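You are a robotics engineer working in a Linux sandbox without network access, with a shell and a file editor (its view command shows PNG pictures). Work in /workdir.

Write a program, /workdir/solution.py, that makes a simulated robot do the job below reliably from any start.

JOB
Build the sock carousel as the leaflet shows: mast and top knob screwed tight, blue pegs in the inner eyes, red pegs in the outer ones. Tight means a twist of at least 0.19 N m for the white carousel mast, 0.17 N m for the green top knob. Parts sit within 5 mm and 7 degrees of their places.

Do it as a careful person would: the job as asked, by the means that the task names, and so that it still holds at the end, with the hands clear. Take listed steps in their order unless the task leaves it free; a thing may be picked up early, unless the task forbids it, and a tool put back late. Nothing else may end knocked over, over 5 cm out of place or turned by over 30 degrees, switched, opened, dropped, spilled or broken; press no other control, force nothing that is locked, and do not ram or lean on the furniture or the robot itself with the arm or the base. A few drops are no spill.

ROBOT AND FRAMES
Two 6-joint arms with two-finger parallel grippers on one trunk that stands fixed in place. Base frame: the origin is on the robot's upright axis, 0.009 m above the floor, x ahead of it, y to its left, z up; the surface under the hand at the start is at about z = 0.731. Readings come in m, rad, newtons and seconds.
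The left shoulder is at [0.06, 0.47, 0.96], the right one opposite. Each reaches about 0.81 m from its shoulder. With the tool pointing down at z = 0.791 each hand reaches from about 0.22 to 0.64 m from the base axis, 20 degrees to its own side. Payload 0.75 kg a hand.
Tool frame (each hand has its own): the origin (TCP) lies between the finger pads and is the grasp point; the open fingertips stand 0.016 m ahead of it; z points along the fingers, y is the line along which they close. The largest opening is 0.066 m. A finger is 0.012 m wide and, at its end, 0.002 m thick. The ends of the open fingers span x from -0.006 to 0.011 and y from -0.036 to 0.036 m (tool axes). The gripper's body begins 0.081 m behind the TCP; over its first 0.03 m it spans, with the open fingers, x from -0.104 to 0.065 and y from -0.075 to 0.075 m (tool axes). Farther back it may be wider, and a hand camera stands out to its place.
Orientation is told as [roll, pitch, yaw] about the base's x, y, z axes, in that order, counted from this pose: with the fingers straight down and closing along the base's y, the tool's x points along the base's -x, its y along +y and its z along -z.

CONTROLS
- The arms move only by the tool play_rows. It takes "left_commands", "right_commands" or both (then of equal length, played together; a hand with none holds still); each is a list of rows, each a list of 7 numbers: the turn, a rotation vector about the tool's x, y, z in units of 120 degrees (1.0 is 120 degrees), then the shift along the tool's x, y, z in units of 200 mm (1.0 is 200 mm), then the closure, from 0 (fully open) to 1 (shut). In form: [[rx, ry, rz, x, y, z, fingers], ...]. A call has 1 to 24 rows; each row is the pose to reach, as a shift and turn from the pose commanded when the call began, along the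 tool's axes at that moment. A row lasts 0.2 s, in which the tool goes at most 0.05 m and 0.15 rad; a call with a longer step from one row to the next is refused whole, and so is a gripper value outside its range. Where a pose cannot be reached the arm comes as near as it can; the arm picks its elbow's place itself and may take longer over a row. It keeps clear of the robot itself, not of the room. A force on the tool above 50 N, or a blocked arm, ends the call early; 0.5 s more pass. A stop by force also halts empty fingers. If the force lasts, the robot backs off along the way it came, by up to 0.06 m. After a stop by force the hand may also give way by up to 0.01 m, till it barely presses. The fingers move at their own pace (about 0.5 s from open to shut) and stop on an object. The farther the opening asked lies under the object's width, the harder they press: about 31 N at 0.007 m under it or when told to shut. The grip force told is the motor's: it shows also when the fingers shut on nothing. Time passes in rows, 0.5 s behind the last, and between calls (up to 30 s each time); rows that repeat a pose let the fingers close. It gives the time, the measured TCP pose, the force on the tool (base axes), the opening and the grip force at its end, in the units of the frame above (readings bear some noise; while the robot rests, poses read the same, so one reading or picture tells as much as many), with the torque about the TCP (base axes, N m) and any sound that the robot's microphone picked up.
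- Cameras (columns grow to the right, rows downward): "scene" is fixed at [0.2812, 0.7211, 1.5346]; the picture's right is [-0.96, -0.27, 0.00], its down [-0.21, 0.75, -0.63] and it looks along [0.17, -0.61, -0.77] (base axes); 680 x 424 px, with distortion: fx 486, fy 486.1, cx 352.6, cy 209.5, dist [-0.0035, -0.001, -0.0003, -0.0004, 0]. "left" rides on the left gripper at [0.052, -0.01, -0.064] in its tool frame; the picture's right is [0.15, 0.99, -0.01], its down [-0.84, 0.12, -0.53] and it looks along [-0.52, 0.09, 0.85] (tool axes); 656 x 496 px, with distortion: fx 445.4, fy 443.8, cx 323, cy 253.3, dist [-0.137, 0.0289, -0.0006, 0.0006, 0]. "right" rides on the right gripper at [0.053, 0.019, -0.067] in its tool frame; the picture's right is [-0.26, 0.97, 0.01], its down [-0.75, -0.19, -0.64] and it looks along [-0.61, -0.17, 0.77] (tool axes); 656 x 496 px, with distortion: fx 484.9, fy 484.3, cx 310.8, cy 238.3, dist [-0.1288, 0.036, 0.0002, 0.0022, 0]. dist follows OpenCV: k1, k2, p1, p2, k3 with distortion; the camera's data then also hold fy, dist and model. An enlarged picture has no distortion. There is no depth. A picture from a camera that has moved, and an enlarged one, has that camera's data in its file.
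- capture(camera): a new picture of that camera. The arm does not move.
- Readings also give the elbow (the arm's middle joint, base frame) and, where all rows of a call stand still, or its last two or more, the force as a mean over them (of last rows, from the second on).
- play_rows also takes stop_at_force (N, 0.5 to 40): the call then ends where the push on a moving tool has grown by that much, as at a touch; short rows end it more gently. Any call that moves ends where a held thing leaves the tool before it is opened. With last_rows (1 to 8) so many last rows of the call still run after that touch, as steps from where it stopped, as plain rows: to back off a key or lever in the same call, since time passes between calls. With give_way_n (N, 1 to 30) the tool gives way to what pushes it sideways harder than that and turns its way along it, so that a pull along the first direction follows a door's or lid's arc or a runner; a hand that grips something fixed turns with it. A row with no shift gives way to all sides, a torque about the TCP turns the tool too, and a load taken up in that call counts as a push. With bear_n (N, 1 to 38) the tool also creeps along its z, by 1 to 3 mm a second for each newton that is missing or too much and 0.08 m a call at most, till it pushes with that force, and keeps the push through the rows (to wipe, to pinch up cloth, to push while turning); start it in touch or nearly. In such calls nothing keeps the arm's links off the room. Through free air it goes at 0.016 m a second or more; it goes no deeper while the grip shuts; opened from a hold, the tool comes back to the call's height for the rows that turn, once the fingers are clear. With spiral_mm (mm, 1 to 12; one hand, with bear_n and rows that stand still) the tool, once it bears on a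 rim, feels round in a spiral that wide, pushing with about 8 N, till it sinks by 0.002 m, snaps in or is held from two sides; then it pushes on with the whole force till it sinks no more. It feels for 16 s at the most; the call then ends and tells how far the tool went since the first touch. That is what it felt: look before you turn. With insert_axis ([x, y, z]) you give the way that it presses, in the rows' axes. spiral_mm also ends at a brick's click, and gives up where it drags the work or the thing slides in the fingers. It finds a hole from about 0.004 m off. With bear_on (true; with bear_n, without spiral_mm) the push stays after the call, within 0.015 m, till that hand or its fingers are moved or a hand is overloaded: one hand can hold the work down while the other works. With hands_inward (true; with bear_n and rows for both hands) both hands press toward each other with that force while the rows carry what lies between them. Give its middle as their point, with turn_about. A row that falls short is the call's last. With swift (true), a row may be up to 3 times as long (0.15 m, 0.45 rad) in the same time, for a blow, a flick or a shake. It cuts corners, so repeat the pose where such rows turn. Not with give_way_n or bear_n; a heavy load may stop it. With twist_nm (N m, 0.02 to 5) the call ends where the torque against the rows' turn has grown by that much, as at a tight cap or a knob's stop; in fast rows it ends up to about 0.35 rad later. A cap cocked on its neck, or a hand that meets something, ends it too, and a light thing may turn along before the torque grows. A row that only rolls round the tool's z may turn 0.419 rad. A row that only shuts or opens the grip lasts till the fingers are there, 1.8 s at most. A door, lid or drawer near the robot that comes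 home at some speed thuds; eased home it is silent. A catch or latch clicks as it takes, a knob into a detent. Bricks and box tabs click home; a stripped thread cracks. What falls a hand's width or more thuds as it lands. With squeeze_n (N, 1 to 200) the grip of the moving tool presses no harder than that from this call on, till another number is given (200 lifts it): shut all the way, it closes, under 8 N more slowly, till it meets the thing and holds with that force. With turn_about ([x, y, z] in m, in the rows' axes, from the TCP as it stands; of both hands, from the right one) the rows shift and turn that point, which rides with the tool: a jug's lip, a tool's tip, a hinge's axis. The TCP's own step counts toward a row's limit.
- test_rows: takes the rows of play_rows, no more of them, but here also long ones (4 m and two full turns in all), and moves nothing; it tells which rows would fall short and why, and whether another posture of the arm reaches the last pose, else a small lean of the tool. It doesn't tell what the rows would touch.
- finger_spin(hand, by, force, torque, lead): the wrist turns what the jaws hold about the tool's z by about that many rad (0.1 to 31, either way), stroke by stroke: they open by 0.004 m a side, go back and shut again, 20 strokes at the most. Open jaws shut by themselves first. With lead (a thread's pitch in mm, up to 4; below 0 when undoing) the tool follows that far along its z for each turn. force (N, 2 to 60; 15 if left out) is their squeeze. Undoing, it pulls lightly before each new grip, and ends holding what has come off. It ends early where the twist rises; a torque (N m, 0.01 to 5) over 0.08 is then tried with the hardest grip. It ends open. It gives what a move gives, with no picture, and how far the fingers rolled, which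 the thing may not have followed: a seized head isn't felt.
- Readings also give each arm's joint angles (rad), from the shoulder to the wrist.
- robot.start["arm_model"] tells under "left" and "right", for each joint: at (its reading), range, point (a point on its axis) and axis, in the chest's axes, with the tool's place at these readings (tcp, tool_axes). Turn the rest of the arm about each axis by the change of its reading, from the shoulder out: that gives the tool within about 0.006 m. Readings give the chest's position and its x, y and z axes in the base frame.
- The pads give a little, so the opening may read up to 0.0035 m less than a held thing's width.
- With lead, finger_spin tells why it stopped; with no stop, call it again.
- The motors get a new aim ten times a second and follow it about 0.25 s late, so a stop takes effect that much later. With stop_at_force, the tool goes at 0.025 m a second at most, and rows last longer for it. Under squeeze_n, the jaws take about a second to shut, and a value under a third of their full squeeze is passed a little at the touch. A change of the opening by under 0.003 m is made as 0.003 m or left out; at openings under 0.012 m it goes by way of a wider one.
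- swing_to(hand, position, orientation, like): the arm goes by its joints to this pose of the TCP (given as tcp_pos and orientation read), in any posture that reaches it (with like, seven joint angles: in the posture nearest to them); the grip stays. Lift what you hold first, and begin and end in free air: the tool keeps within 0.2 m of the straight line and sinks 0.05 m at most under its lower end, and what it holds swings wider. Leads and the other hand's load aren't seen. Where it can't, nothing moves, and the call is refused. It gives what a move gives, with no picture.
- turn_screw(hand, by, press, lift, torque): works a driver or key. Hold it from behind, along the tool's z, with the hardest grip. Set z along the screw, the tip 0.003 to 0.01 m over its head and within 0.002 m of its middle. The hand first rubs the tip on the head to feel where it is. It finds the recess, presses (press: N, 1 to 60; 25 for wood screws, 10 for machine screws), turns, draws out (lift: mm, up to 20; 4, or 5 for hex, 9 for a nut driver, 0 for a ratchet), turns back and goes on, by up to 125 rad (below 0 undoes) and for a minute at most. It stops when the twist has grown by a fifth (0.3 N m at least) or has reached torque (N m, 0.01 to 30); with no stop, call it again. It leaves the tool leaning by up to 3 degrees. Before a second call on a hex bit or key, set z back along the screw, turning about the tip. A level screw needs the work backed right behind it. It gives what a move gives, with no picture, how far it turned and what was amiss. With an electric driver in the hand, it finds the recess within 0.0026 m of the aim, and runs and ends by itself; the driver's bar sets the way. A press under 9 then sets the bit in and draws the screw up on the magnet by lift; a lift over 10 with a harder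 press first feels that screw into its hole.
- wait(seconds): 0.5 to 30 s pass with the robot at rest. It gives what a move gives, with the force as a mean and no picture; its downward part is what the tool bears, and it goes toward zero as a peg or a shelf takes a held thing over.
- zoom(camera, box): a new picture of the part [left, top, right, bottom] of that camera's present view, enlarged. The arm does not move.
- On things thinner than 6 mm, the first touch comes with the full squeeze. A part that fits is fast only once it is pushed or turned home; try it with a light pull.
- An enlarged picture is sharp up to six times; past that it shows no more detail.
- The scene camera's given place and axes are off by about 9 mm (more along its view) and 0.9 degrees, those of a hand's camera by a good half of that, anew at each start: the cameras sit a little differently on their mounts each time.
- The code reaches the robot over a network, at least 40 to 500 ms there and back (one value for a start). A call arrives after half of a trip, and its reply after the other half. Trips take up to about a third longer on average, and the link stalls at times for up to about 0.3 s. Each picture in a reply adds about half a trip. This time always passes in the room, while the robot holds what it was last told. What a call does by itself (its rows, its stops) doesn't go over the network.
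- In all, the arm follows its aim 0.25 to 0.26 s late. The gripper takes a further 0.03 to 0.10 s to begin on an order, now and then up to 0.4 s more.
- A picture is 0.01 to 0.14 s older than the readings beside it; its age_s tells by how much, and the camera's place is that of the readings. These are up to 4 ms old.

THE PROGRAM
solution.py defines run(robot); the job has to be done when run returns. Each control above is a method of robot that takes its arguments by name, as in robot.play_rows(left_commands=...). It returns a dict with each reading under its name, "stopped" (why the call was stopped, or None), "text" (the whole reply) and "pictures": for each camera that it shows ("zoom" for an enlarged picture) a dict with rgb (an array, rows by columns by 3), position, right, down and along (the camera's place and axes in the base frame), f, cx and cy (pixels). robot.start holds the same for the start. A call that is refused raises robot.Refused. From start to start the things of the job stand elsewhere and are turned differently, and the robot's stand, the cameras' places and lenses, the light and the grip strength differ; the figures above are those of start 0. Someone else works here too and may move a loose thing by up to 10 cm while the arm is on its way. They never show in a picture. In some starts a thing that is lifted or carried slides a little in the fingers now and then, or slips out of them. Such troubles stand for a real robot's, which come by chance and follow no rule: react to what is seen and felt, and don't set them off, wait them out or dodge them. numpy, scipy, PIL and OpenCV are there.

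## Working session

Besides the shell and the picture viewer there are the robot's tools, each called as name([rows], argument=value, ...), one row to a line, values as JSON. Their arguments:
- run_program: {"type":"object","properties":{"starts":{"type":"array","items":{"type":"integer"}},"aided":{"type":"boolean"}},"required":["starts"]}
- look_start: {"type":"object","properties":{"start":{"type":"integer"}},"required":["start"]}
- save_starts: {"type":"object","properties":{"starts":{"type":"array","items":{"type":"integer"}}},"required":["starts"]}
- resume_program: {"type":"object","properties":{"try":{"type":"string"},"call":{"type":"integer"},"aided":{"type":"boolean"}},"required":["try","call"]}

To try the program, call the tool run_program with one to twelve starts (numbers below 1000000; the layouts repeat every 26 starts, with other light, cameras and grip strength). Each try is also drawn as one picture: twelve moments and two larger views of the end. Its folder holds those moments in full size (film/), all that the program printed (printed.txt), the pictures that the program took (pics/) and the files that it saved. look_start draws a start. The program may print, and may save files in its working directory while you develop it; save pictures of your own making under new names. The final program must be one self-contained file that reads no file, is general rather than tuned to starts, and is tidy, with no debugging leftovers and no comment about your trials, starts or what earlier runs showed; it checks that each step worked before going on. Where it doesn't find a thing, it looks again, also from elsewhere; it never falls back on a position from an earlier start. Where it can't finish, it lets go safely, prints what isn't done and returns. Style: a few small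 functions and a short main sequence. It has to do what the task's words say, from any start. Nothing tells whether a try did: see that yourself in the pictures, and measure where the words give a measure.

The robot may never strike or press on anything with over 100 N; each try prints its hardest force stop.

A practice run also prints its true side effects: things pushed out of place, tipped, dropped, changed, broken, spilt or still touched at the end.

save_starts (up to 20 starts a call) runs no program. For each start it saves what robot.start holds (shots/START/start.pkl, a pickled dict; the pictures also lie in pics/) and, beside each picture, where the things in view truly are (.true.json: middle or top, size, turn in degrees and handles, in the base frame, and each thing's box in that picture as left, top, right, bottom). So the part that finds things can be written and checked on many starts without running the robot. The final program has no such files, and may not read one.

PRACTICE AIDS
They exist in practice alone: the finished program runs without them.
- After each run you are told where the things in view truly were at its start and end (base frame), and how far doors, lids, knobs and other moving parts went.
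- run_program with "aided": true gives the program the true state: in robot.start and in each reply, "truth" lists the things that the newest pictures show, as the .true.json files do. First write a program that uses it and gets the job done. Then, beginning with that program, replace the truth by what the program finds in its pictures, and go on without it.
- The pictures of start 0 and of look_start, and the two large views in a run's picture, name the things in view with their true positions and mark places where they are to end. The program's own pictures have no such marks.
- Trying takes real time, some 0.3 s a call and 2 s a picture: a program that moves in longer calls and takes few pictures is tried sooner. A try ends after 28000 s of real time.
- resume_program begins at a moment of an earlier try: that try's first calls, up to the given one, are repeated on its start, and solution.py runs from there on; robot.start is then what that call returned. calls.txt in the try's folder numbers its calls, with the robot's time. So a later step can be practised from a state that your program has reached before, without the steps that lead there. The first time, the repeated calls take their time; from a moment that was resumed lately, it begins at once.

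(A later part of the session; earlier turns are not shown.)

```bash
cd /workdir; cat src/10_* src/20_* src/30_* src/32_* src/33_*
```

```text
"""Builds the sock carousel: mast, collar, hub, four arms, knob, blue pegs, red pegs.

The arms first calibrate themselves from their own pictures. Every part is then found by its
colour, measured by fitting its shape to close pictures, and checked once it has been put on.
"""
import contextlib
import copy
import itertools
from collections import namedtuple

import cv2
import numpy as np
from scipy import ndimage, sparse
from scipy.optimize import least_squares
from scipy.sparse.csgraph import connected_components
from scipy.spatial.distance import cdist
from scipy.spatial.transform import Rotation

# ---------------------------------------------------------------- geometry

MM = 0.001
DEG = np.pi / 180
X, Y, Z = np.eye(3)
DOWN = np.diag([-1.0, 1.0, -1.0])
inv, norm = np.linalg.inv, np.linalg.norm
random = np.random.default_rng(0)


class Failed(Exception):
    """A step did not work."""


def unit(v):
    return v / np.maximum(norm(v, axis=-1, keepdims=True), 1e-12)


def rot(vectors):
    vectors = np.array(vectors, float)
    return Rotation.from_rotvec(vectors.reshape(-1, 3)).as_matrix().reshape(vectors.shape + (3,))


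def rotvec(poses):
    return Rotation.from_matrix(poses[..., :3, :3]).as_rotvec()


def frame(axes=np.eye(3), origin=(0, 0, 0)):
    pose = np.zeros(np.broadcast_shapes(np.shape(axes)[:-2], np.shape(origin)[:-1]) + (4, 4))
    pose[..., :3, :3], pose[..., :3, 3], pose[..., 3, 3] = axes, origin, 1
    return pose


def shift(vectors):
    return frame(origin=vectors)


def turn(axis, angles):
    return frame(rot(np.multiply.outer(angles, axis)))


def about(point, motion):
    return shift(point) @ motion @ shift(-point)


def apply(poses, points):
    if np.ndim(points) == 1:
        return poses[..., :3, :3] @ points + poses[..., :3, 3]
    return points @ poses[..., :3, :3].swapaxes(-1, -2) + poses[..., None, :3, 3]


def heading(vectors):
    return np.arctan2(vectors[..., 1], vectors[..., 0])


def wrap(angle, period=2 * np.pi):
    return (angle + period / 2) % period - period / 2


def angle_between(a, b):
    return np.arctan2(norm(np.cross(a, b), axis=-1), np.sum(a * b, -1))


def blend(a, b, shares):
    step = inv(a) @ b
    return a @ shift(np.multiply.outer(shares, step[:3, 3])) @ turn(rotvec(step), shares)


def combinations(*choices):
    return [grid.ravel() for grid in np.meshgrid(*choices, indexing="ij")]


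# ---------------------------------------------------------------- the arms' kinematics

SHOULDER = {"left": np.array([0.06, 0.47, 0.96]), "right": np.array([0.06, -0.47, 0.96])}
MIRROR = {"left": np.array([-1, 1, 1, -1, 1, -1]), "right": np.ones(6)}
JOINT_AXES = np.array([Z, Y, Y, Z, Y, Z])
LINKS = np.array([0 * Z, [0.05955, 0, 0.3], 0.3 * Z, 0 * Z, 0 * Z, 0.1998 * Z])
JOINT_MIN = np.array([-1.6, -1.2, 0.42, -2.8, 0.2, -2.9])
JOINT_MAX = np.array([1.6, 1.18, 2.95, 2.8, 2.13, 2.9])


def chain(side, q):
    """The frames at the far ends of an arm's six links."""
    frames = [shift(SHOULDER[side])]
    for axis, link, angles in zip(JOINT_AXES, LINKS, np.moveaxis(q, -1, 0)):
        frames.append(frames[-1] @ turn(axis, angles) @ shift(link))
    return frames[1:]


def forward(side, q):
    return chain(side, q)[-1]


def inverse(side, poses):
    """Elbow-up joint angles; for a pose out of reach the elbow comes out straight."""
    wrist = apply(poses, -LINKS[5]) - SHOULDER[side]
    out, up, span, upper = norm(wrist[..., :2], axis=-1), wrist[..., 2], norm(wrist, axis=-1), norm(LINKS[1])
    cosine = (upper ** 2 + span ** 2 - LINKS[2, 2] ** 2) / (2 * upper * span)
    lean = np.arctan2(out, up) - np.arccos(np.clip(cosine, -1, 1))
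    fore = np.arctan2(out - upper * np.sin(lean), up - upper * np.cos(lean))
    hand = (turn(Y, -fore) @ turn(Z, -heading(wrist)) @ poses)[..., :3, :3]
    lean = lean - np.arctan2(LINKS[1, 0], LINKS[1, 2])
    return np.stack([heading(wrist), lean, fore - lean, heading(hand[..., 2]), angle_between(hand[..., 2], Z),
                     np.arctan2(hand[..., 2, 1], -hand[..., 2, 0])], -1)


def joint_room(q):
    """How far the joints are from their nearest limit."""
    return np.minimum(q - JOINT_MIN, JOINT_MAX - q).min(-1)


# ---------------------------------------------------------------- pictures

def ramp(value, low, high):
    return np.clip((value - low) / (high - low), 0, 1)


def chroma(rgb):
    return np.diff(np.log(rgb.astype(np.float32) + 8), axis=-1)


def sample(image, pixels):
    """The image's values at a 2-D array of pixel positions."""
    return cv2.remap(image, pixels.astype(np.float32), None, cv2.INTER_LINEAR, borderMode=cv2.BORDER_REPLICATE)


class Picture:
    """A hand camera's picture, free of distortion, with the readings it was taken at."""

    def __init__(self, hand, data):
        self.hand, self.joints, self.gap = hand, hand.motor_joints(), hand.gap
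        self.lens = np.array([[data["f"], 0, data["cx"]], [0, data.get("fy", data["f"]), data["cy"]], [0, 0, 1]])
        self.rgb = np.ascontiguousarray(data["rgb"])
        if np.any(data.get("dist", 0)):
            self.rgb = cv2.undistort(self.rgb, self.lens, np.array(data["dist"], float))
        self.size = np.array(self.rgb.shape[1::-1])
        self.place()

    def place(self):
        self.tool = forward(self.hand.side, self.joints + self.hand.offsets)
        self.camera = self.tool @ self.hand.mount
        self.covers = fingers(self.tool, self.gap - 1.5 * MM)

    def project(self, points):
        image = apply(inv(self.camera), points) @ self.lens.T
        return image[..., :2] / np.maximum(image[..., 2:], 1e-3)

    def shows(self, points, border=3):
        pixels = self.project(points)
        return np.all((pixels > border) & (pixels < self.size - 1 - border), axis=-1)

    def remoteness(self, point):
        """The point's distance, and more if it is out of view or behind the fingers."""
        eye = self.camera[:3, 3]
        return norm(point - eye) + ~self.shows(point) + 0.3 * any(body.blocks(point[None], eye) for body in self.covers)

    def unhidden(self):
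        """1 where the hand's own fingers are not in the way."""
        mask = np.ones(self.rgb.shape[:2], np.uint8)
        for body in self.covers:
            edges = body.to_world(body.shape.edges[:, 0])
            pixels = self.project(np.r_[edges, edges - 15 * MM * body.axis])
            cv2.fillConvexPoly(mask, cv2.convexHull(pixels[abs(pixels).max(1) < 3e4].astype(np.int32)), 0)
        return cv2.erode(mask, np.ones((9, 9))).astype(np.float32)

    def likeness(self, colour, rgb):
        """From 0 to 1: how much these pixel values look like that colour."""
        green, blue = np.moveaxis(chroma(rgb) - self.hand.colour_cast, -1, 0)
        if colour == "red":
            return ramp(0.4 * np.minimum(blue, 0) - green, 0.43, 0.7)
        if colour == "blue":
            return ramp(blue, 0.1, 0.3) * ramp(green, -0.05, 0.1)
        if colour == "green":
            return ramp(green, 0.05, 0.25) * ramp(-blue, -0.08, 0.04)
        if colour == "white":
            return ramp(np.hypot(green, 0.6 * blue), 0.22, 0.12) * ramp(rgb[..., 1] * 1.0, 70, 130)
        return ramp(rgb.max(-1) * 1.0, 120, 80) * ramp(np.hypot(green, 0.6 * blue), 0.3, 0.18)


# ---------------------------------------------------------------- shapes

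class Loft:
    """A solid, or a hole, through rounded rectangles stacked along z.

    A section is (z, corner radius, half length, half width, centre x, centre y) in mm.
    """

    def __init__(self, *sections, hole=False, coloured=True):
        self.sections = np.array([np.pad(s, (0, 6 - len(s))) for s in sections], float) * MM
        self.hole, self.coloured = hole, coloured
        z, radius, length, width, x, y = self.sections.T[:, :, None]
        steps = 2 if not radius.any() else 4 if length.any() else 17
        angle = (np.arange(4)[:, None] + np.linspace(0, 1, steps)).ravel() * np.pi / 2
        rings = np.stack([x + radius * np.cos(angle) + length * np.repeat([1, -1, -1, 1], steps),
                          y + radius * np.sin(angle) + width * np.repeat([1, 1, -1, -1], steps),
                          z + 0 * angle], -1)
        self.rings = rings[:, norm(rings - np.roll(rings, 1, 1), axis=2).max(0) > 1e-9]

    def distance(self, points):
        """About the distance from the surface, below 0 inside."""
        heights, z = self.sections[:, 0], points[..., 2]
        radius, length, width, x, y = (np.interp(z, heights, c) if np.ptp(c) else c[0] for c in self.sections.T[1:])
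        dx, dy = abs(points[..., 0] - x) - length, abs(points[..., 1] - y) - width
        side = np.hypot(np.maximum(dx, 0), np.maximum(dy, 0)) + np.minimum(np.maximum(dx, dy), 0) - radius
        return np.maximum(side, np.maximum(heights[0] - z, z - heights[-1]) - self.hole * MM)

    def edges(self):
        """Rows of (point, tangent, one face's normal, the other face's normal) along the mesh's edges."""
        rings, ahead = self.rings, np.roll(self.rings, -1, 1)
        normals = unit(np.cross(ahead[1:] - rings[:-1], rings[1:] - ahead[:-1])) * (-1 if self.hole else 1)
        cap = np.broadcast_to(Z, (1,) + rings.shape[1:])
        around = np.stack([rings, ahead - rings, np.r_[-cap, normals], np.r_[normals, cap]], 2)
        along = np.stack([rings[:-1], np.diff(rings, axis=0), np.roll(normals, 1, 1), normals], 2)
        edges = np.r_[around.reshape(-1, 4, 3), along.reshape(-1, 4, 3)]
        counts = np.ceil(norm(edges[:, 1], axis=1) / (1.5 * MM) - 1e-3).astype(int)
        edges = np.repeat(edges, counts, axis=0)
        edges[:, 0] += edges[:, 1] * np.concatenate([(np.arange(n) + 0.5) / n for n in counts if n])[:, None]
        edges[:, 1] = unit(edges[:, 1])
        return edges


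class Shape:
    """Solids less holes, at their nominal size."""

    def __init__(self, *lofts):
        self.lofts = lofts
        edges = [loft.edges() for loft in lofts]
        owner = np.repeat(np.arange(len(lofts)), [len(e) for e in edges])
        edges = np.vstack(edges)
        outward = 0.2 * MM * unit(edges[:, 2] + edges[:, 3])
        exposed = (self.distance(edges[:, 0] + outward) > 0) & (self.distance(edges[:, 0] - outward) < 0)
        self.edges = edges[exposed]
        self.coloured = np.array([loft.coloured for loft in lofts])[owner[exposed]]
        self.low, self.high = self.edges[:, 0].min(0), self.edges[:, 0].max(0)
        points = random.uniform(self.low - 9 * MM, self.high + 9 * MM, (6000, 3))
        depth = self.distance(points)
        coloured = np.min([loft.distance(points) for loft in lofts if loft.coloured], 0) < 0
        self.inside = points[(depth < -MM) & coloured][:100]
        self.around = points[(depth > 3 * MM) & (depth < 8 * MM)][:100]
        self.core = self.inside.mean(0)

    def distance(self, points):
        distance = np.min([loft.distance(points) for loft in self.lofts if not loft.hole], 0)
        return np.max([distance] + [-loft.distance(points) for loft in self.lofts if loft.hole], 0)

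    def blocks(self, starts, steps):
        """Which of the segments from starts to starts + steps pass through the shape."""
        bounds = (np.array([self.low, self.high])[:, None] - starts) / (steps + 1e-12)
        enter, leave = np.maximum(bounds.min(0).max(1), 0), np.minimum(bounds.max(0).min(1), 1)
        blocked = enter < leave
        if blocked.any():
            shares = np.linspace(enter[blocked], leave[blocked], 48, axis=1)[..., None]
            blocked[blocked] = (self.distance(starts[blocked, None] + shares * steps[blocked, None]) < -0.12 * MM).any(1)
        return blocked


class Body:
    """A shape of some colour and scale at a pose in the base frame."""

    def __init__(self, shape, colour, pose, scale=1.0):
        self.shape, self.colour, self.pose, self.scale = shape, colour, pose, scale
        self.share = 0.0

    def point(self, x=0.0, y=0.0, z=0.0):
        return self.to_world(np.array([x, y, z]) * MM)

    def to_world(self, points):
        return apply(self.pose, points * self.scale)

    def to_local(self, points):
        return apply(inv(self.pose), points) / self.scale

    def place(self, poses):
        """Poses given on the shape, in the base frame."""
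        return self.pose @ frame(poses[..., :3, :3], poses[..., :3, 3] * self.scale)

    def at(self, pose):
        return Body(self.shape, self.colour, pose, self.scale)

    @property
    def core(self):
        return self.to_world(self.shape.core)

    @property
    def upright(self):
        return self.axis[2] > 0.95

    @property
    def axis(self):
        return self.pose[:3, 2]

    @property
    def yaw(self):
        return heading(self.pose[:3, 0])

    def distance(self, points):
        return self.shape.distance(self.to_local(points)) * self.scale

    def overlaps(self, other):
        return np.mean(other.distance(self.to_world(self.shape.inside)) < 0) > 0.15

    def blocks(self, starts, ends):
        starts = self.to_local(starts)
        return self.shape.blocks(starts, self.to_local(ends) - starts)


def displace(bodies, motion):
    for body in bodies:
        body.pose = motion @ body.pose


def prism(bottom, top, *section, **kind):
    return Loft((bottom, *section), (top, *section), **kind)


SOCKET, INNER_EYE, OUTER_EYE = 19.6, 55.4, 108.4
FOOT = Shape(Loft((0, 75), (10, 75), (16, 67.9), (26.1, 16), (32, 16)),
             Loft((32, 4), (43, 4), (44, 3), coloured=False))
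MAST = Shape(Loft((0, 12.2), (0.4, 12.6), (131, 12.6), (131, 17), (135, 17)),
             Loft((135, 6), (179, 6), (181, 4), (191, 4), (192, 3), coloured=False))
COLLAR = Shape(Loft((0, 15.4), (0.6, 16), (8.4, 16), (9, 15.4)),
               Loft((0, 7.6), (1.2, 6.4), (7.8, 6.4), (9, 7.6), hole=True))
HUB = Shape(Loft(*[(z, r, 27.1, 27.1) for z, r in ((0, 0), (0.6, 1.3), (1.9, 1.9), (26.1, 1.9), (27.4, 1.3), (28, 0))]),
            prism(0, 28, 6.4, hole=True),
            *[prism(4, 28, 0, 6.25, 6.25, *(SOCKET * way[:2]), hole=True) for way in (X, Y, -X, -Y)])
ARM = Shape(Loft((-3, 0, 4.6, 4.6), (0, 0, 6, 6), (22, 0, 6, 6)),
            prism(22, 31, 0, 52, 5.95, 46.05),
            *[prism(22, 31, 13.5, 0, 0, x) for x in (INNER_EYE, OUTER_EYE)],
            *[Loft((22, 9.05, 0, 0, x), (29.7, 9.05, 0, 0, x), (31, 10.4, 0, 0, x), hole=True)
              for x in (INNER_EYE, OUTER_EYE)])
KNOB = Shape(Loft((0, 27), (2.4, 27), (3, 26.4), (3, 14.7), (19.6, 14.5), (22.7, 12)))
PEG = Shape(Loft((0, 0, 4.1, 2.9), (8, 0, 4.1, 4.7), (25.7, 0, 4.1, 4.7), (49, 0, 4.1, 6.95)),
            Loft((49, 6.5), (51, 8.45), (60.1, 8.45), (60.1, 11.8), (69, 11.8), (71, 9.8)))
TRAY = [prism(-4, 1, 10, 140, 94.5), *[prism(0, 11, 0, 150, 3, 0, y) for y in (-104.5, 104.5)],
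        *[prism(0, 11, 0, 3, 104.5, x) for x in (-150, 150)]]
HOLDERS = np.array(list(itertools.product((-100, -10), (-72, -24, 24, 72), [66])))
PEG_TRAY = Shape(*TRAY, prism(0, 34, 16, 0, 0, 100, -60), *[prism(54, z, 13, 0, 0, x, y) for x, y, z in HOLDERS],
                 *[prism(0, 54, 0, 2, 7, x + 11, y) for x, y, _ in HOLDERS])
ARM_TRAY = Shape(*TRAY, *[prism(0, 20, r, 11 - r, 0, x, y) for x in (-120, -70, -20, 30) for r, y in ((11, 60), (2, -22))])
LEAFLET = Shape(prism(-12, 12, 0, 260, 200))
TRUNK = Shape(prism(0, 850, 0, 160, 700), *[prism(0, 990, 70, 0, 0, 60, y) for y in (-470, 470)])
FINGERTIPS = np.array([3.5, 0, 16]) * MM


def finger(sign, gap=0.0):
    return Loft((-45, 0, 22.5, 11.1, -2, sign * (gap / 2 + 17.6)), (16, 0, 4.95, 0.75, 3.55, sign * (gap / 2 + 0.6)))


FINGERS = {sign: Shape(finger(sign)) for sign in (1, -1)}


def fingers(tool, gap):
    return [Body(shape, "black", tool @ shift(sign * gap / 2 * Y)) for sign, shape in FINGERS.items()]


# ---------------------------------------------------------------- the leaflet's steps, and ways to grip each part

Step = namedtuple("Step", "name shape colour base seats depth rise", defaults=[0])
Grip = namedtuple("Grip", "pose width cost")
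QUARTERS, ALL_ROUND = turn(Z, np.arange(0, 360, 90) * DEG), turn(Z, np.arange(0, 360, 15) * DEG)
ROLLED = [turn(X, roll * DEG) @ way for roll in range(0, 360, 90) for way in QUARTERS[::2]]
SYMMETRY = {FOOT: ALL_ROUND, MAST: ALL_ROUND, COLLAR: np.r_[ALL_ROUND, ALL_ROUND @ about(4.5 * MM * Z, turn(X, np.pi))],
            HUB: QUARTERS, ARM: QUARTERS[:1], KNOB: ALL_ROUND, PEG: ALL_ROUND}


def offset(x, z):
    return shift(np.array([x, 0, z]) * MM)


# A part slides in by the depth; by the rise it then still has to be screwed or pressed home.
STEPS = [Step("white mast", MAST, "white", FOOT, [offset(0, 32)], 6 * MM, rise=6 * MM),
         Step("black collar", COLLAR, "black", MAST, [offset(0, 135)], 57 * MM),
         Step("green hub", HUB, "green", MAST, [offset(0, 144)], 48 * MM),
         Step("white arms", ARM, "white", HUB, QUARTERS @ offset(SOCKET, 6) @ turn(Y, 1.5 * DEG), 25 * MM),
         Step("green knob", KNOB, "green", HUB, [offset(0, 39.5)], 2 * MM, rise=9 * MM),
         Step("blue pegs", PEG, "blue", ARM, [offset(INNER_EYE, -29.1)], 45 * MM, rise=15 * MM),
         Step("red pegs", PEG, "red", ARM, [offset(OUTER_EYE, -29.1)], 45 * MM, rise=15 * MM)]
COUNT = {MAST: 1, COLLAR: 1, HUB: 1, ARM: 4, KNOB: 1, PEG: 4}


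def grips(x, z, width, pitches, turns=QUARTERS[:1], cost=0.0):
    """Grips across the part's y at that point. At a pitch above 0 the camera looks from lower down and sees more."""
    return [Grip(offset(x, z) @ turned @ turn(Y, -pitch * DEG) @ frame(DOWN), width * MM,
                 cost + abs(pitch - 10) / 60 + ramp(-pitch, 0, 30)) for pitch in pitches for turned in turns]


STEEP, FLAT, UNDER = [-45, -35, -25, -12, 0, 10, 18, 25, 31, 37, 45], [-105, -90, -75, -60, 60, 75, 90, 105], [*range(120, 250, 20)]
GRIPS = {MAST: grips(0, 128, 34, STEEP[2:-2]) + grips(0, 128, 34, (-45, 45), cost=3)
         + grips(0, 100, 25.2, FLAT + [-125, -45, 45, 125]) + grips(0, 65, 25.2, FLAT, cost=1.5),
         COLLAR: grips(0, 7, 32, STEEP + FLAT),
         HUB: grips(0, 15, 58, STEEP + FLAT + UNDER),
         ARM: grips(2, 29, 12, STEEP + FLAT) + grips(2, 29, 12, STEEP + FLAT, QUARTERS[2:3], 2.5)
         + grips(0, 8, 12, UNDER, QUARTERS, 2) + grips(26, 26.5, 10.5, (-30, 0, 30), ROLLED, 4) + grips(82, 26.5, 10.5, (-30, 0, 30), ROLLED, 6),
         KNOB: grips(0, 12, 29, STEEP + FLAT) + grips(0, 1.5, 54, FLAT + UNDER, cost=2),
         PEG: grips(0, 66.5, 23.6, STEEP + FLAT) + grips(0, 55, 17, FLAT + UNDER, cost=1.5) + grips(0, 22, 9, FLAT + UNDER, cost=3)}
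DRAG_GRIPS = grips(0, 33, 32, STEEP + [60])
SPIN_GRIPS = grips(26, 25, 12, (-15, 0, 15), QUARTERS[::2])
PRESS_GRIPS = grips(0, 67.5, 23.6, STEEP)
PAD = np.array([3.5, 0, 12]) * MM
```

```bash
cd /workdir; cat src/35_* src/40_* src/45_*
```

```text
# ---------------------------------------------------------------- fitting shapes to pictures

Match = namedtuple("Match", "share count")


def outline(body, picture, covers):
    """The body's edges that the picture can show: their numbers, and which of them border on another colour."""
    eye, edges = picture.camera[:3, 3], body.shape.edges
    facing = np.einsum("nj,nkj->nk", body.to_local(eye) - edges[:, 0], edges[:, 2:]) > 0
    contour = facing[:, 0] != facing[:, 1]
    crease = facing.all(1) & (np.sum(edges[:, 2] * edges[:, 3], 1) < 0.82)
    chosen = np.flatnonzero(contour | crease)
    chosen = chosen[picture.shows(body.to_world(edges[chosen, 0]))]
    begin, end = picture.project(body.to_world(edges[chosen, 0] + np.multiply.outer([0, 1.3 * MM], edges[chosen, 1])))
    lengths = np.minimum(norm(end - begin, axis=1), 3)
    chosen = chosen[np.unique(lengths.cumsum() // max(2.5, lengths.sum() / 700), return_index=True)[1]]
    for cover in covers:
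        chosen = chosen[~cover.blocks(body.to_world(edges[chosen, 0]), eye)]
    beside = body.to_world(edges[chosen, 0] + 0.7 * MM * unit(edges[chosen, 2] + edges[chosen, 3]))
    free = ~np.any([cover.blocks(6 * beside - 5 * eye, eye) for cover in {body, *covers} if cover.colour == body.colour], 0)
    return chosen, contour[chosen] & free & body.shape.coloured[chosen]


def find_edges(body, picture, chosen, border, reach):
    """Seeks each edge in the picture. Gives points, normals, offsets along them and strengths from 0 to 1."""
    edges = body.shape.edges[chosen]
    points, (tangents, outward) = body.to_world(edges[:, 0]), [edges[:, 1], edges[:, 2] + edges[:, 3]] @ body.pose[:3, :3].T
    sight = points - picture.camera[:3, 3]
    normals = unit(np.cross(tangents, sight))
    normals *= np.sign(np.sum(normals * outward, 1, keepdims=True) + 1e-9)
    pixel = norm(sight, axis=1) / picture.lens[0, 0]
    step = np.maximum(0.7 * pixel, reach / 10)[:, None]
    offsets = np.arange(-24, 25) * step
    line = points[:, None] + offsets[..., None] * normals[:, None]
    rgb = np.mean([sample(picture.rgb, picture.project(line + (k * pixel[:, None] * tangents)[:, None]))
                   for k in (-1.5, 0, 1.5)], 0)
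    slope = norm(ndimage.gaussian_filter1d(rgb, 1.0, axis=1, order=1), axis=2)
    slope /= np.sqrt(rgb.mean((1, 2))[:, None] + 20)
    alike = picture.likeness(body.colour, rgb)
    leaves = np.roll(alike, 3, 1) * (1 - 0.75 * np.roll(alike, -3, 1))
    strength = slope / (slope + 0.4) * np.where(border[:, None], 0.1 + 0.9 * leaves, 0.5)
    strength *= (slope >= np.roll(slope, 1, 1)) & (slope > np.roll(slope, -1, 1))
    near = np.exp(-0.5 * (offsets / np.maximum(reach, 1.5 * pixel[:, None])) ** 2)
    rows, best = np.arange(len(points)), 3 + (strength ** 2 * near)[:, 3:-3].argmax(1)
    before, peak, after = (slope[rows, best + k] for k in (-1, 0, 1))
    between = np.clip((after - before) / (2 * np.maximum(2 * peak - before - after, 1e-6)), -0.5, 0.5)
    return points, normals, offsets[rows, best] + between * step[:, 0], strength[rows, best], pixel


def fit(bodies, pictures, others=(), reach=3 * MM, slack=(0.1, 0.1, 0.1, 0.01, 0.01, 0.01, 0), pivot=None):
    """Moves the bodies as one until their edges lie on those in the pictures.

    slack tells how far the first may be off at the pivot: in turn about its axes, along the base's axes, and in scale.
    Returns the share of edges found, of which the border counts most, and a count of those found less those missed.
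    """
    lead, total, slack = bodies[0], np.zeros(7), np.array(slack) + 1e-7
    centre = lead.shape.core if pivot is None else lead.to_local(pivot)
    covers = [*bodies, *(other for other in others if other not in bodies)]
    for stage, reach in enumerate(np.geomspace(reach, 0.25 * MM, 8)):
        if stage % 3 == 0:
            seen = [(body, p, *outline(body, p, covers + p.covers)) for body in bodies for p in pictures]
            seen = [view for view in seen if len(view[2])]
            if sum(len(view[2]) for view in seen) < 20:
                return Match(0.0, 0.0)
        points, normals, offsets, strength, pixel = map(np.concatenate, zip(*[find_edges(*view, reach) for view in seen]))
        pivot = lead.to_world(centre)
        effect = np.c_[np.cross(points - pivot, normals) @ lead.pose[:3, :3], normals, np.sum((points - pivot) * normals, 1)]
        noise, move = np.maximum(0.6 * reach, 0.8 * pixel), np.zeros(7)
        for _ in range(5):
            weight = (strength / noise / (1 + ((offsets - effect @ move) / noise) ** 2 / 2)) ** 2 / (1 + len(points) / 60)
            move = np.linalg.solve(effect.T * weight @ effect + np.diag(slack ** -2),
                                   effect.T @ (weight * offsets) - total / slack ** 2)
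        total += move
        lead.scale *= 1 + move[6]
        displace(bodies, frame(rot(lead.pose[:3, :3] @ move[:3]), pivot + move[3:6]) @ shift(-lead.to_world(centre)))
    on_edge = (abs(offsets - effect @ move) < np.maximum(0.4 * MM, 1.2 * pixel)) & (strength > 0.18)
    on_border = on_edge[np.concatenate([view[3] for view in seen])]
    return Match((on_border.sum() + 30 * on_edge.mean()) / (len(on_border) + 30), np.sum(on_edge - 0.35))


def best_fit(bodies, pictures, others, slack, pivot):
    """Fits from several beginnings, turned about the pivot, until the bodies fit well; returns the best share."""
    lead, begin, trials = bodies[0], bodies[0].pose, []
    for reach, spread in [(1.2, 0), (4, 0), (12, 0)] + [(5, 1)] * 7:
        error = spread * random.normal(0, slack)
        motion = about(pivot, frame(rot(begin[:3, :3] @ error[:3]), 0.5 * error[3:6]))
        displace(bodies, motion @ begin @ inv(lead.pose))
        match = fit(bodies, pictures, others, reach * MM, slack, apply(motion, pivot))
        moved = norm(lead.core - lead.at(begin).core) + 0.03 * angle_between(lead.axis, begin[:3, 2])
        trials.append((match.count * (1 - 0.05 * spread) - 1.5 * moved / MM, match.share, lead.pose))
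        _, share, pose = max(trials, key=lambda trial: trial[0])
        if share > 0.75 and len(trials) > 1:
            break
    displace(bodies, pose @ inv(lead.pose))
    return share


# ---------------------------------------------------------------- self-calibration

SURVEY = np.array([[-0.3, -0.4, 2.0, 0.0, 1.7, -1.3], [0.3, -0.1, 1.6, -0.1, 1.6, -1.5],
                   [1.1, -0.2, 2.0, -0.8, 0.7, -2.1], [0.9, 0.0, 1.8, -0.8, 1.8, -1.1],
                   [0.8, 0.4, 1.0, 0.0, 1.8, -1.0], [0.4, -0.3, 1.9, -0.1, 1.9, 0.1],
                   [0.9, -0.3, 1.9, 0.0, 1.5, 0.4], [0.5, 0.2, 1.3, 0.1, 2.0, 0.8],
                   [1.0, 0.7, 0.6, 0.1, 1.4, 1.4], [0.7, -0.2, 2.0, 0.7, 1.2, 0.6],
                   [0.3, -0.5, 2.3, 0.8, 0.6, 2.1], [-0.2, 0.2, 1.4, 0.7, 1.6, 2.2]])


def fingertips_in_camera(pictures):
    """Where one hand's open fingers end, from the mean of its pictures, in which only they are sharp."""
    mean = copy.copy(pictures[0])
    mean.rgb, mean.covers = np.mean([picture.rgb for picture in pictures], 0).astype(np.uint8), []
    jaws = Body(Shape(finger(1, mean.gap / MM), finger(-1, mean.gap / MM)), "black", mean.tool)
    fit([jaws], [mean], reach=8 * MM, slack=(0, 0, 0, 0.01, 0.01, 0.01, 0))
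    found = fit([jaws], [mean], slack=(0.005, 0.005, 0.005, 0.01, 0.01, 0.01, 0)).share
    return apply(inv(mean.camera), jaws.to_world(FINGERTIPS)), 0.4 * MM if found > 0.75 else 1.0


def features(picture):
    hsv = cv2.cvtColor(cv2.GaussianBlur(picture.rgb, (0, 0), 2), cv2.COLOR_RGB2HSV)
    dark = ((hsv[..., 2] < 110) & (hsv[..., 1] < 70) | (hsv[..., 2] < 40)).astype(np.uint8)
    dark = cv2.dilate(cv2.morphologyEx(dark, cv2.MORPH_OPEN, np.ones((15, 15))), np.ones((21, 21)))
    sift = cv2.SIFT_create(1500, contrastThreshold=0.015, enable_precise_upscale=True)
    keys, words = sift.detectAndCompute(cv2.cvtColor(picture.rgb, cv2.COLOR_RGB2GRAY), 1 - dark)
    return np.array([key.pt for key in keys]), np.sqrt(words / words.sum(1, keepdims=True))


def feature_tracks(pictures):
    """Spots seen in three pictures or more: each sighting's picture, spot and direction in the camera."""
    pixels, words = zip(*map(features, pictures))
    flat = [(spots - p.lens[:2, 2]) / p.lens.diagonal()[:2] for p, spots in zip(pictures, pixels)]
    first = np.cumsum([0] + [len(spots) for spots in flat])
    links = []
    for i, j in itertools.combinations(range(len(pictures)), 2):
        apart = 1 - words[i] @ words[j].T
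        best, two = apart.argmin(1), np.partition(apart, 1, axis=1)
        a = np.flatnonzero((two[:, 0] < 0.6 * two[:, 1]) & (apart.argmin(0)[best] == np.arange(len(best))))
        if len(a) >= 16:
            agree = cv2.findEssentialMat(flat[i][a], flat[j][best[a]], np.eye(3), cv2.RANSAC, 0.999, 0.002)[1]
            if agree is not None and agree.sum() >= 14:
                links.append(np.c_[a + first[i], best[a] + first[j]][agree.ravel() > 0])
    links = np.vstack(links)
    graph = sparse.coo_matrix((np.ones(len(links)), links.T), (first[-1], first[-1]))
    spot = connected_components(graph, directed=False)[1]
    keep = np.bincount(spot)[spot] >= 3
    shot = np.repeat(np.arange(len(pictures)), np.diff(first))
    directions = unit(np.c_[np.vstack(flat), np.ones(first[-1])])
    return shot[keep], np.unique(spot[keep], return_inverse=True)[1], directions[keep]


def triangulate(pictures, tracks, weights):
    """The spots' places, and the angle by which each sighting misses its spot."""
    shot, spot, directions = tracks
    cameras = np.array([picture.camera for picture in pictures])[shot]
    rays, origins = np.einsum("nij,nj->ni", cameras[:, :3, :3], directions), cameras[:, :3, 3]
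    across = np.eye(3) - rays[:, :, None] * rays[:, None, :]
    total = sparse.csr_matrix((weights ** 2, (spot, np.arange(len(spot)))))
    places = np.linalg.solve((total @ across.reshape(-1, 9)).reshape(-1, 3, 3) + 1e-12 * np.eye(3),
                             (total @ np.einsum("nij,nj->ni", across, origins))[..., None])[..., 0]
    return places, unit(places[spot] - origins) - rays


def calibrate(hands, pictures):
    """Finds the joint offsets and camera mounts that make all pictures agree; returns the spots seen."""
    tracks = feature_tracks(pictures)
    tips = [fingertips_in_camera([p for p in pictures if p.hand is hand]) for hand in hands]
    spread = np.array([0.018, 0.006, 0.006, 0.04, 0.02, 0.04, 0.006, 0.006, 0.006, 0.004, 0.004, 0.008])

    def misses(errors):
        for hand, error in zip(hands, errors.reshape(-1, 12) * spread):
            hand.offsets, hand.mount = error[:6], hand.told_mount @ frame(rot(error[6:9]), error[9:])
        for picture in pictures:
            picture.place()
        return triangulate(pictures, tracks, weights)[1]

    def residuals(errors):
        sightings = (misses(errors) * weights[:, None]).ravel() / tolerance
        ends = [(apply(hand.mount, tip) - FINGERTIPS) / doubt for hand, (tip, doubt) in zip(hands, tips)]
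        return np.concatenate([sightings, errors, *ends])

    best, weights = np.zeros(12 * len(hands)), np.ones(len(tracks[0]))
    for tolerance in (0.05, 0.02, 0.01, 0.005, 0.002, 0.001, 0.001):
        for _ in range(3):
            weights = 1 / (1 + (norm(misses(best), axis=1) / (2 * tolerance)) ** 2)
        best = least_squares(residuals, best, max_nfev=3).x
    miss = norm(misses(best), axis=1)
    if np.median(miss) > 0.002:
        raise Failed("the hand cameras' pictures do not agree")
    return triangulate(pictures, tracks, weights)[0][np.bincount(tracks[1], miss < 0.0015) >= 3]


# ---------------------------------------------------------------- finding things on the table

VOXEL = 3 * MM
CORNER, GRID = np.array([0.12, -0.72]), (210, 480)
CELLS = CORNER + VOXEL * np.moveaxis(np.indices(GRID), 0, -1)
RESTS = {FOOT: [Z], MAST: [Z, (1, 0, 0.03), (1, 0, 0.25), (1, 0, -0.2)], COLLAR: [Z, X, X + Z],
         HUB: [Z, -Z, X, (0.5, 0, 1), (0.5, 0, -1)], KNOB: [Z, -Z, (0.8, 0, -0.59), (0.5, 0, 1)],
         ARM: [Z, (-0.15, 0, 1), (0.2, 0, 1), -Z, (0, 1, 0.33), (0, -1, 0.33), (0.25, 0, -1), (-0.25, 0, -1)],
         PEG: [Z, -Z, (1, 0, 0.14), (1, 0, -0.25), (1, 0, 0.6)]}


def grid_to_picture(picture, height):
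    cell = np.array([[0, VOXEL, CORNER[0]], [VOXEL, 0, CORNER[1]], [0, 0, height], [0, 0, 1]])
    return picture.lens @ (inv(picture.camera) @ cell)[:3]


def top_view(picture, image, height):
    """The image as it falls on the level grid at that height."""
    return cv2.warpPerspective(image.astype(np.float32, copy=False), grid_to_picture(picture, height), GRID[::-1],
                               flags=cv2.INTER_LINEAR | cv2.WARP_INVERSE_MAP)


def look_up(grid, cells):
    return grid.ravel()[np.ravel_multi_index(np.moveaxis(cells, -1, 0), grid.shape, mode="clip")]


def cells_of(places):
    return np.rint(places / VOXEL).astype(int)


def colour_votes(pictures, colour, heights, table, sheets):
    """For each voxel, the share of the pictures that show the colour there, with the table and no sheet behind it."""
    masks, floor = [], np.c_[CELLS[table], np.full(table.sum(), heights[0])]
    for p in pictures:
        alike, behind = p.likeness(colour, p.rgb), np.float32(table)
        for sheet in sheets:
            behind[table] *= ~sheet.blocks(floor, p.camera[:3, 3])
        votes = alike * cv2.warpPerspective(behind, grid_to_picture(p, heights[0]), p.size)
        masks.append(np.float32(np.dstack([votes, votes + 1 - alike]) * p.unhidden()[..., None]))
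    sums = (sum(top_view(p, mask, height) for p, mask in zip(pictures, masks)) for height in heights)
    return np.dstack([total[..., 0] / np.maximum(total[..., 1], 3) for total in sums])


def tippings(model):
    """The ways in which a part may lie, with its core at the origin."""
    for up in unit(np.array(RESTS[model.shape], float)):
        yield turn(unit(np.cross(up, Z) + 1e-6 * X), angle_between(up, Z)) @ shift(-model.shape.core * model.scale)


def templates(model):
    """The poses in which a part is sought, each with the number of places to try it at."""
    for tipped in tippings(model):
        if abs(tipped[2, 2]) > 0.999 and model.shape not in (HUB, ARM):
            yield tipped, 2500
        else:
            yield from ((pose, 250) for pose in turn(Z, np.arange(0, 360, 7.5) * DEG) @ tipped)


def guesses(model, pictures, heights, table, known):
    """Yields, spot by spot, the poses in which the model fills the voxels of its colour, the best ones first."""
    sheets = [body for body in known if body.shape is LEAFLET and body.colour == model.colour]
    votes, origin = colour_votes(pictures, model.colour, heights, table, sheets), np.r_[CORNER, heights[0]]

    def clear(body):
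        cells = np.argwhere(votes > 0.2)
        votes[tuple(cells[body.distance(origin + cells * VOXEL) < 4 * MM].T)] = 0.2

    def score(cells):
        return look_up(votes, cells).mean(-1) @ [1, -0.7]

    for body in known:
        clear(body)
    places = random.permutation(np.argwhere(ndimage.binary_dilation(votes > 0.6) & table[..., None]))[:30000]
    trials = []
    for pose, count in templates(model):
        probes = cells_of(model.at(pose).to_world(np.array([model.shape.inside, model.shape.around])))
        lowest = model.at(pose).to_world(model.shape.edges[:, 0])[:, 2].min()
        odds = 0.05 * (pose[2, 2] > 0.95) - 0.15 * ramp(places[:, 2] * VOXEL + lowest, 9 * MM, 30 * MM)
        odds -= places[:, 2] * VOXEL + lowest < -3 * MM
        best = np.argsort(-score(places[:, None, None] + probes[:, :12]) - odds)[:count]
        values = score(places[best, None, None] + probes) + odds[best]
        trials += [(value, place, pose, probes) for value, place in zip(values, places[best]) if value > 0.15]
    trials.sort(key=lambda trial: -trial[0])
    for value, place, _, probes in trials:
        if score(place + probes) > 0.82 * value:
            poses = [shift(origin + at * VOXEL) @ pose for other, at, pose, _ in trials
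                     if other > value - 0.25 and norm(at - place) < 5]
            yield poses
            clear(model.at(poses[0]))


def distinct(model, poses):
    """The model in the first few of these poses that are turned clearly apart."""
    axes, bodies = [0, 2] if model.shape is ARM else [2], []
    for pose in poses:
        if len(bodies) < 6 and all(norm((pose - body.pose)[:3, axes]) > 0.7 for body in bodies):
            bodies.append(model.at(pose))
    return bodies


def find(model, count, pictures, heights, table, known):
    """Up to so many things like the model."""
    found = []
    for poses in itertools.islice(guesses(model, pictures, heights, table, known), count + 5):
        bodies = distinct(model, poses)
        near = sorted(pictures, key=lambda picture: picture.remoteness(bodies[0].core))
        shares, counts = np.array([fit([body], near[:8], known + found, 5 * MM) for body in bodies]).T
        best = np.argmax(shares + 0.2 * counts / max(counts.max(), 100) + [0.03 * body.upright for body in bodies])
        bodies[best].share, rivals = shares[best], list(filter(bodies[best].overlaps, found))
        is_known = any(bodies[best].overlaps(body) for body in known if body.shape is model.shape)
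        if not is_known and shares[best] > max([0.3] + [body.share + 0.1 for body in rivals]):
            found = [body for body in found if body not in rivals] + [bodies[best]]
        if sum(body.share > 0.5 for body in found) == count:
            break
    return sorted(found, key=lambda body: -body.share)[:count]


def plan_view(pictures, height):
    """The logarithm of the table's colours as seen from straight above."""
    views = np.array([top_view(p, np.dstack([np.log(cv2.blur(p.rgb, (3, 3)) + 8.0), p.unhidden()]), height) for p in pictures])
    return np.ma.median(np.ma.array(views, mask=np.repeat(views[..., 3:] < 0.99, 4, -1)), 0).filled(0)[..., :3]


def find_table(view, foot):
    """For each cell, how far it lies within the top that the foot stands on."""
    warmth = cv2.blur(view[..., 0] - view[..., 2], (3, 3))
    around = abs(norm(CELLS - foot.point()[:2], axis=2) - 0.09 * foot.scale) < 5 * MM
    labels = ndimage.label(ndimage.binary_opening(warmth > 0.55 * np.median(warmth[around]), iterations=3))[0]
    top = ndimage.binary_fill_holes(labels == 1 + np.bincount(labels[around], minlength=2)[1:].argmax())
    top = ndimage.minimum_filter(ndimage.maximum_filter(top, 25), 25)
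    return VOXEL * (ndimage.distance_transform_edt(top) - ndimage.distance_transform_edt(~top))


def find_tray(view, region, shape, foot):
    """The tray whose rim lies best on the edges and bright lines in that region."""
    edges = np.minimum(norm([ndimage.gaussian_gradient_magnitude(view[..., k], 0.7) for k in range(3)], axis=0), 0.15)
    lines = ndimage.gaussian_filter(edges, 1) - 0.25 * np.clip(ndimage.gaussian_laplace(view.mean(2), 0.8), -0.04, 0.04)
    turns, scores = turn(Z, np.arange(-45, 46, 0.5) * DEG), []
    for rim in apply(turns, TRAY[0].rings[0] * foot.scale):
        corners = np.int32(16 * (rim[:, 1::-1] / VOXEL + 70))
        kernel = cv2.polylines(np.zeros((141, 141), np.uint8), [corners], True, 255, 1, cv2.LINE_AA, 4)
        scores.append(cv2.filter2D(lines * region, -1, kernel / kernel.sum(), borderType=cv2.BORDER_CONSTANT))
    k, i, j = np.unravel_index(np.argmax(scores), np.shape(scores))
    return Body(shape, "brown", shift(np.r_[CELLS[i, j], foot.point()[2]]) @ turns[k], foot.scale)


def find_leaflet(spots):
    """The slanted sheet behind the work, as a slab through the spots of its print."""
    spots = spots[np.all((spots > [0.45, -0.5, 0.74]) & (spots < [0.95, 0.5, 1.05]), axis=1)]
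    if len(spots) < 8:
        return []
    a, b, c = spots[np.random.default_rng(0).integers(len(spots), size=(3, 300))]
    normals = unit(np.cross(b - a, c - a) + 1e-9)
    on_plane = abs(normals @ spots.T - np.sum(normals * a, 1, keepdims=True)) < 3 * MM
    spots = spots[on_plane[on_plane.sum(1).argmax()]]
    normal = np.linalg.svd(spots - spots.mean(0))[2][2]
    level = unit(np.cross(Z, normal))
    axes = np.c_[level, np.cross(normal, level), normal]
    middle = axes @ ((spots @ axes).min(0) + (spots @ axes).max(0)) / 2
    return [Body(LEAFLET, "white", frame(axes, middle))]


def white_balance(hand, pictures, leaflet):
    paper = leaflet.to_world(np.stack(np.meshgrid(*[np.linspace(-0.08, 0.08, 12)] * 2, [0]), -1)[:, :, 0])
    rgb = np.vstack([sample(p.rgb, p.project(paper))[p.shows(paper)] for p in pictures if p.hand is hand])
    rgb = rgb[(rgb.min(1) > 130) & (rgb.max(1) < 250)]
    if len(rgb) > 40:
        hand.colour_cast = np.clip(np.median(chroma(rgb), 0), -0.2, 0.2)
```

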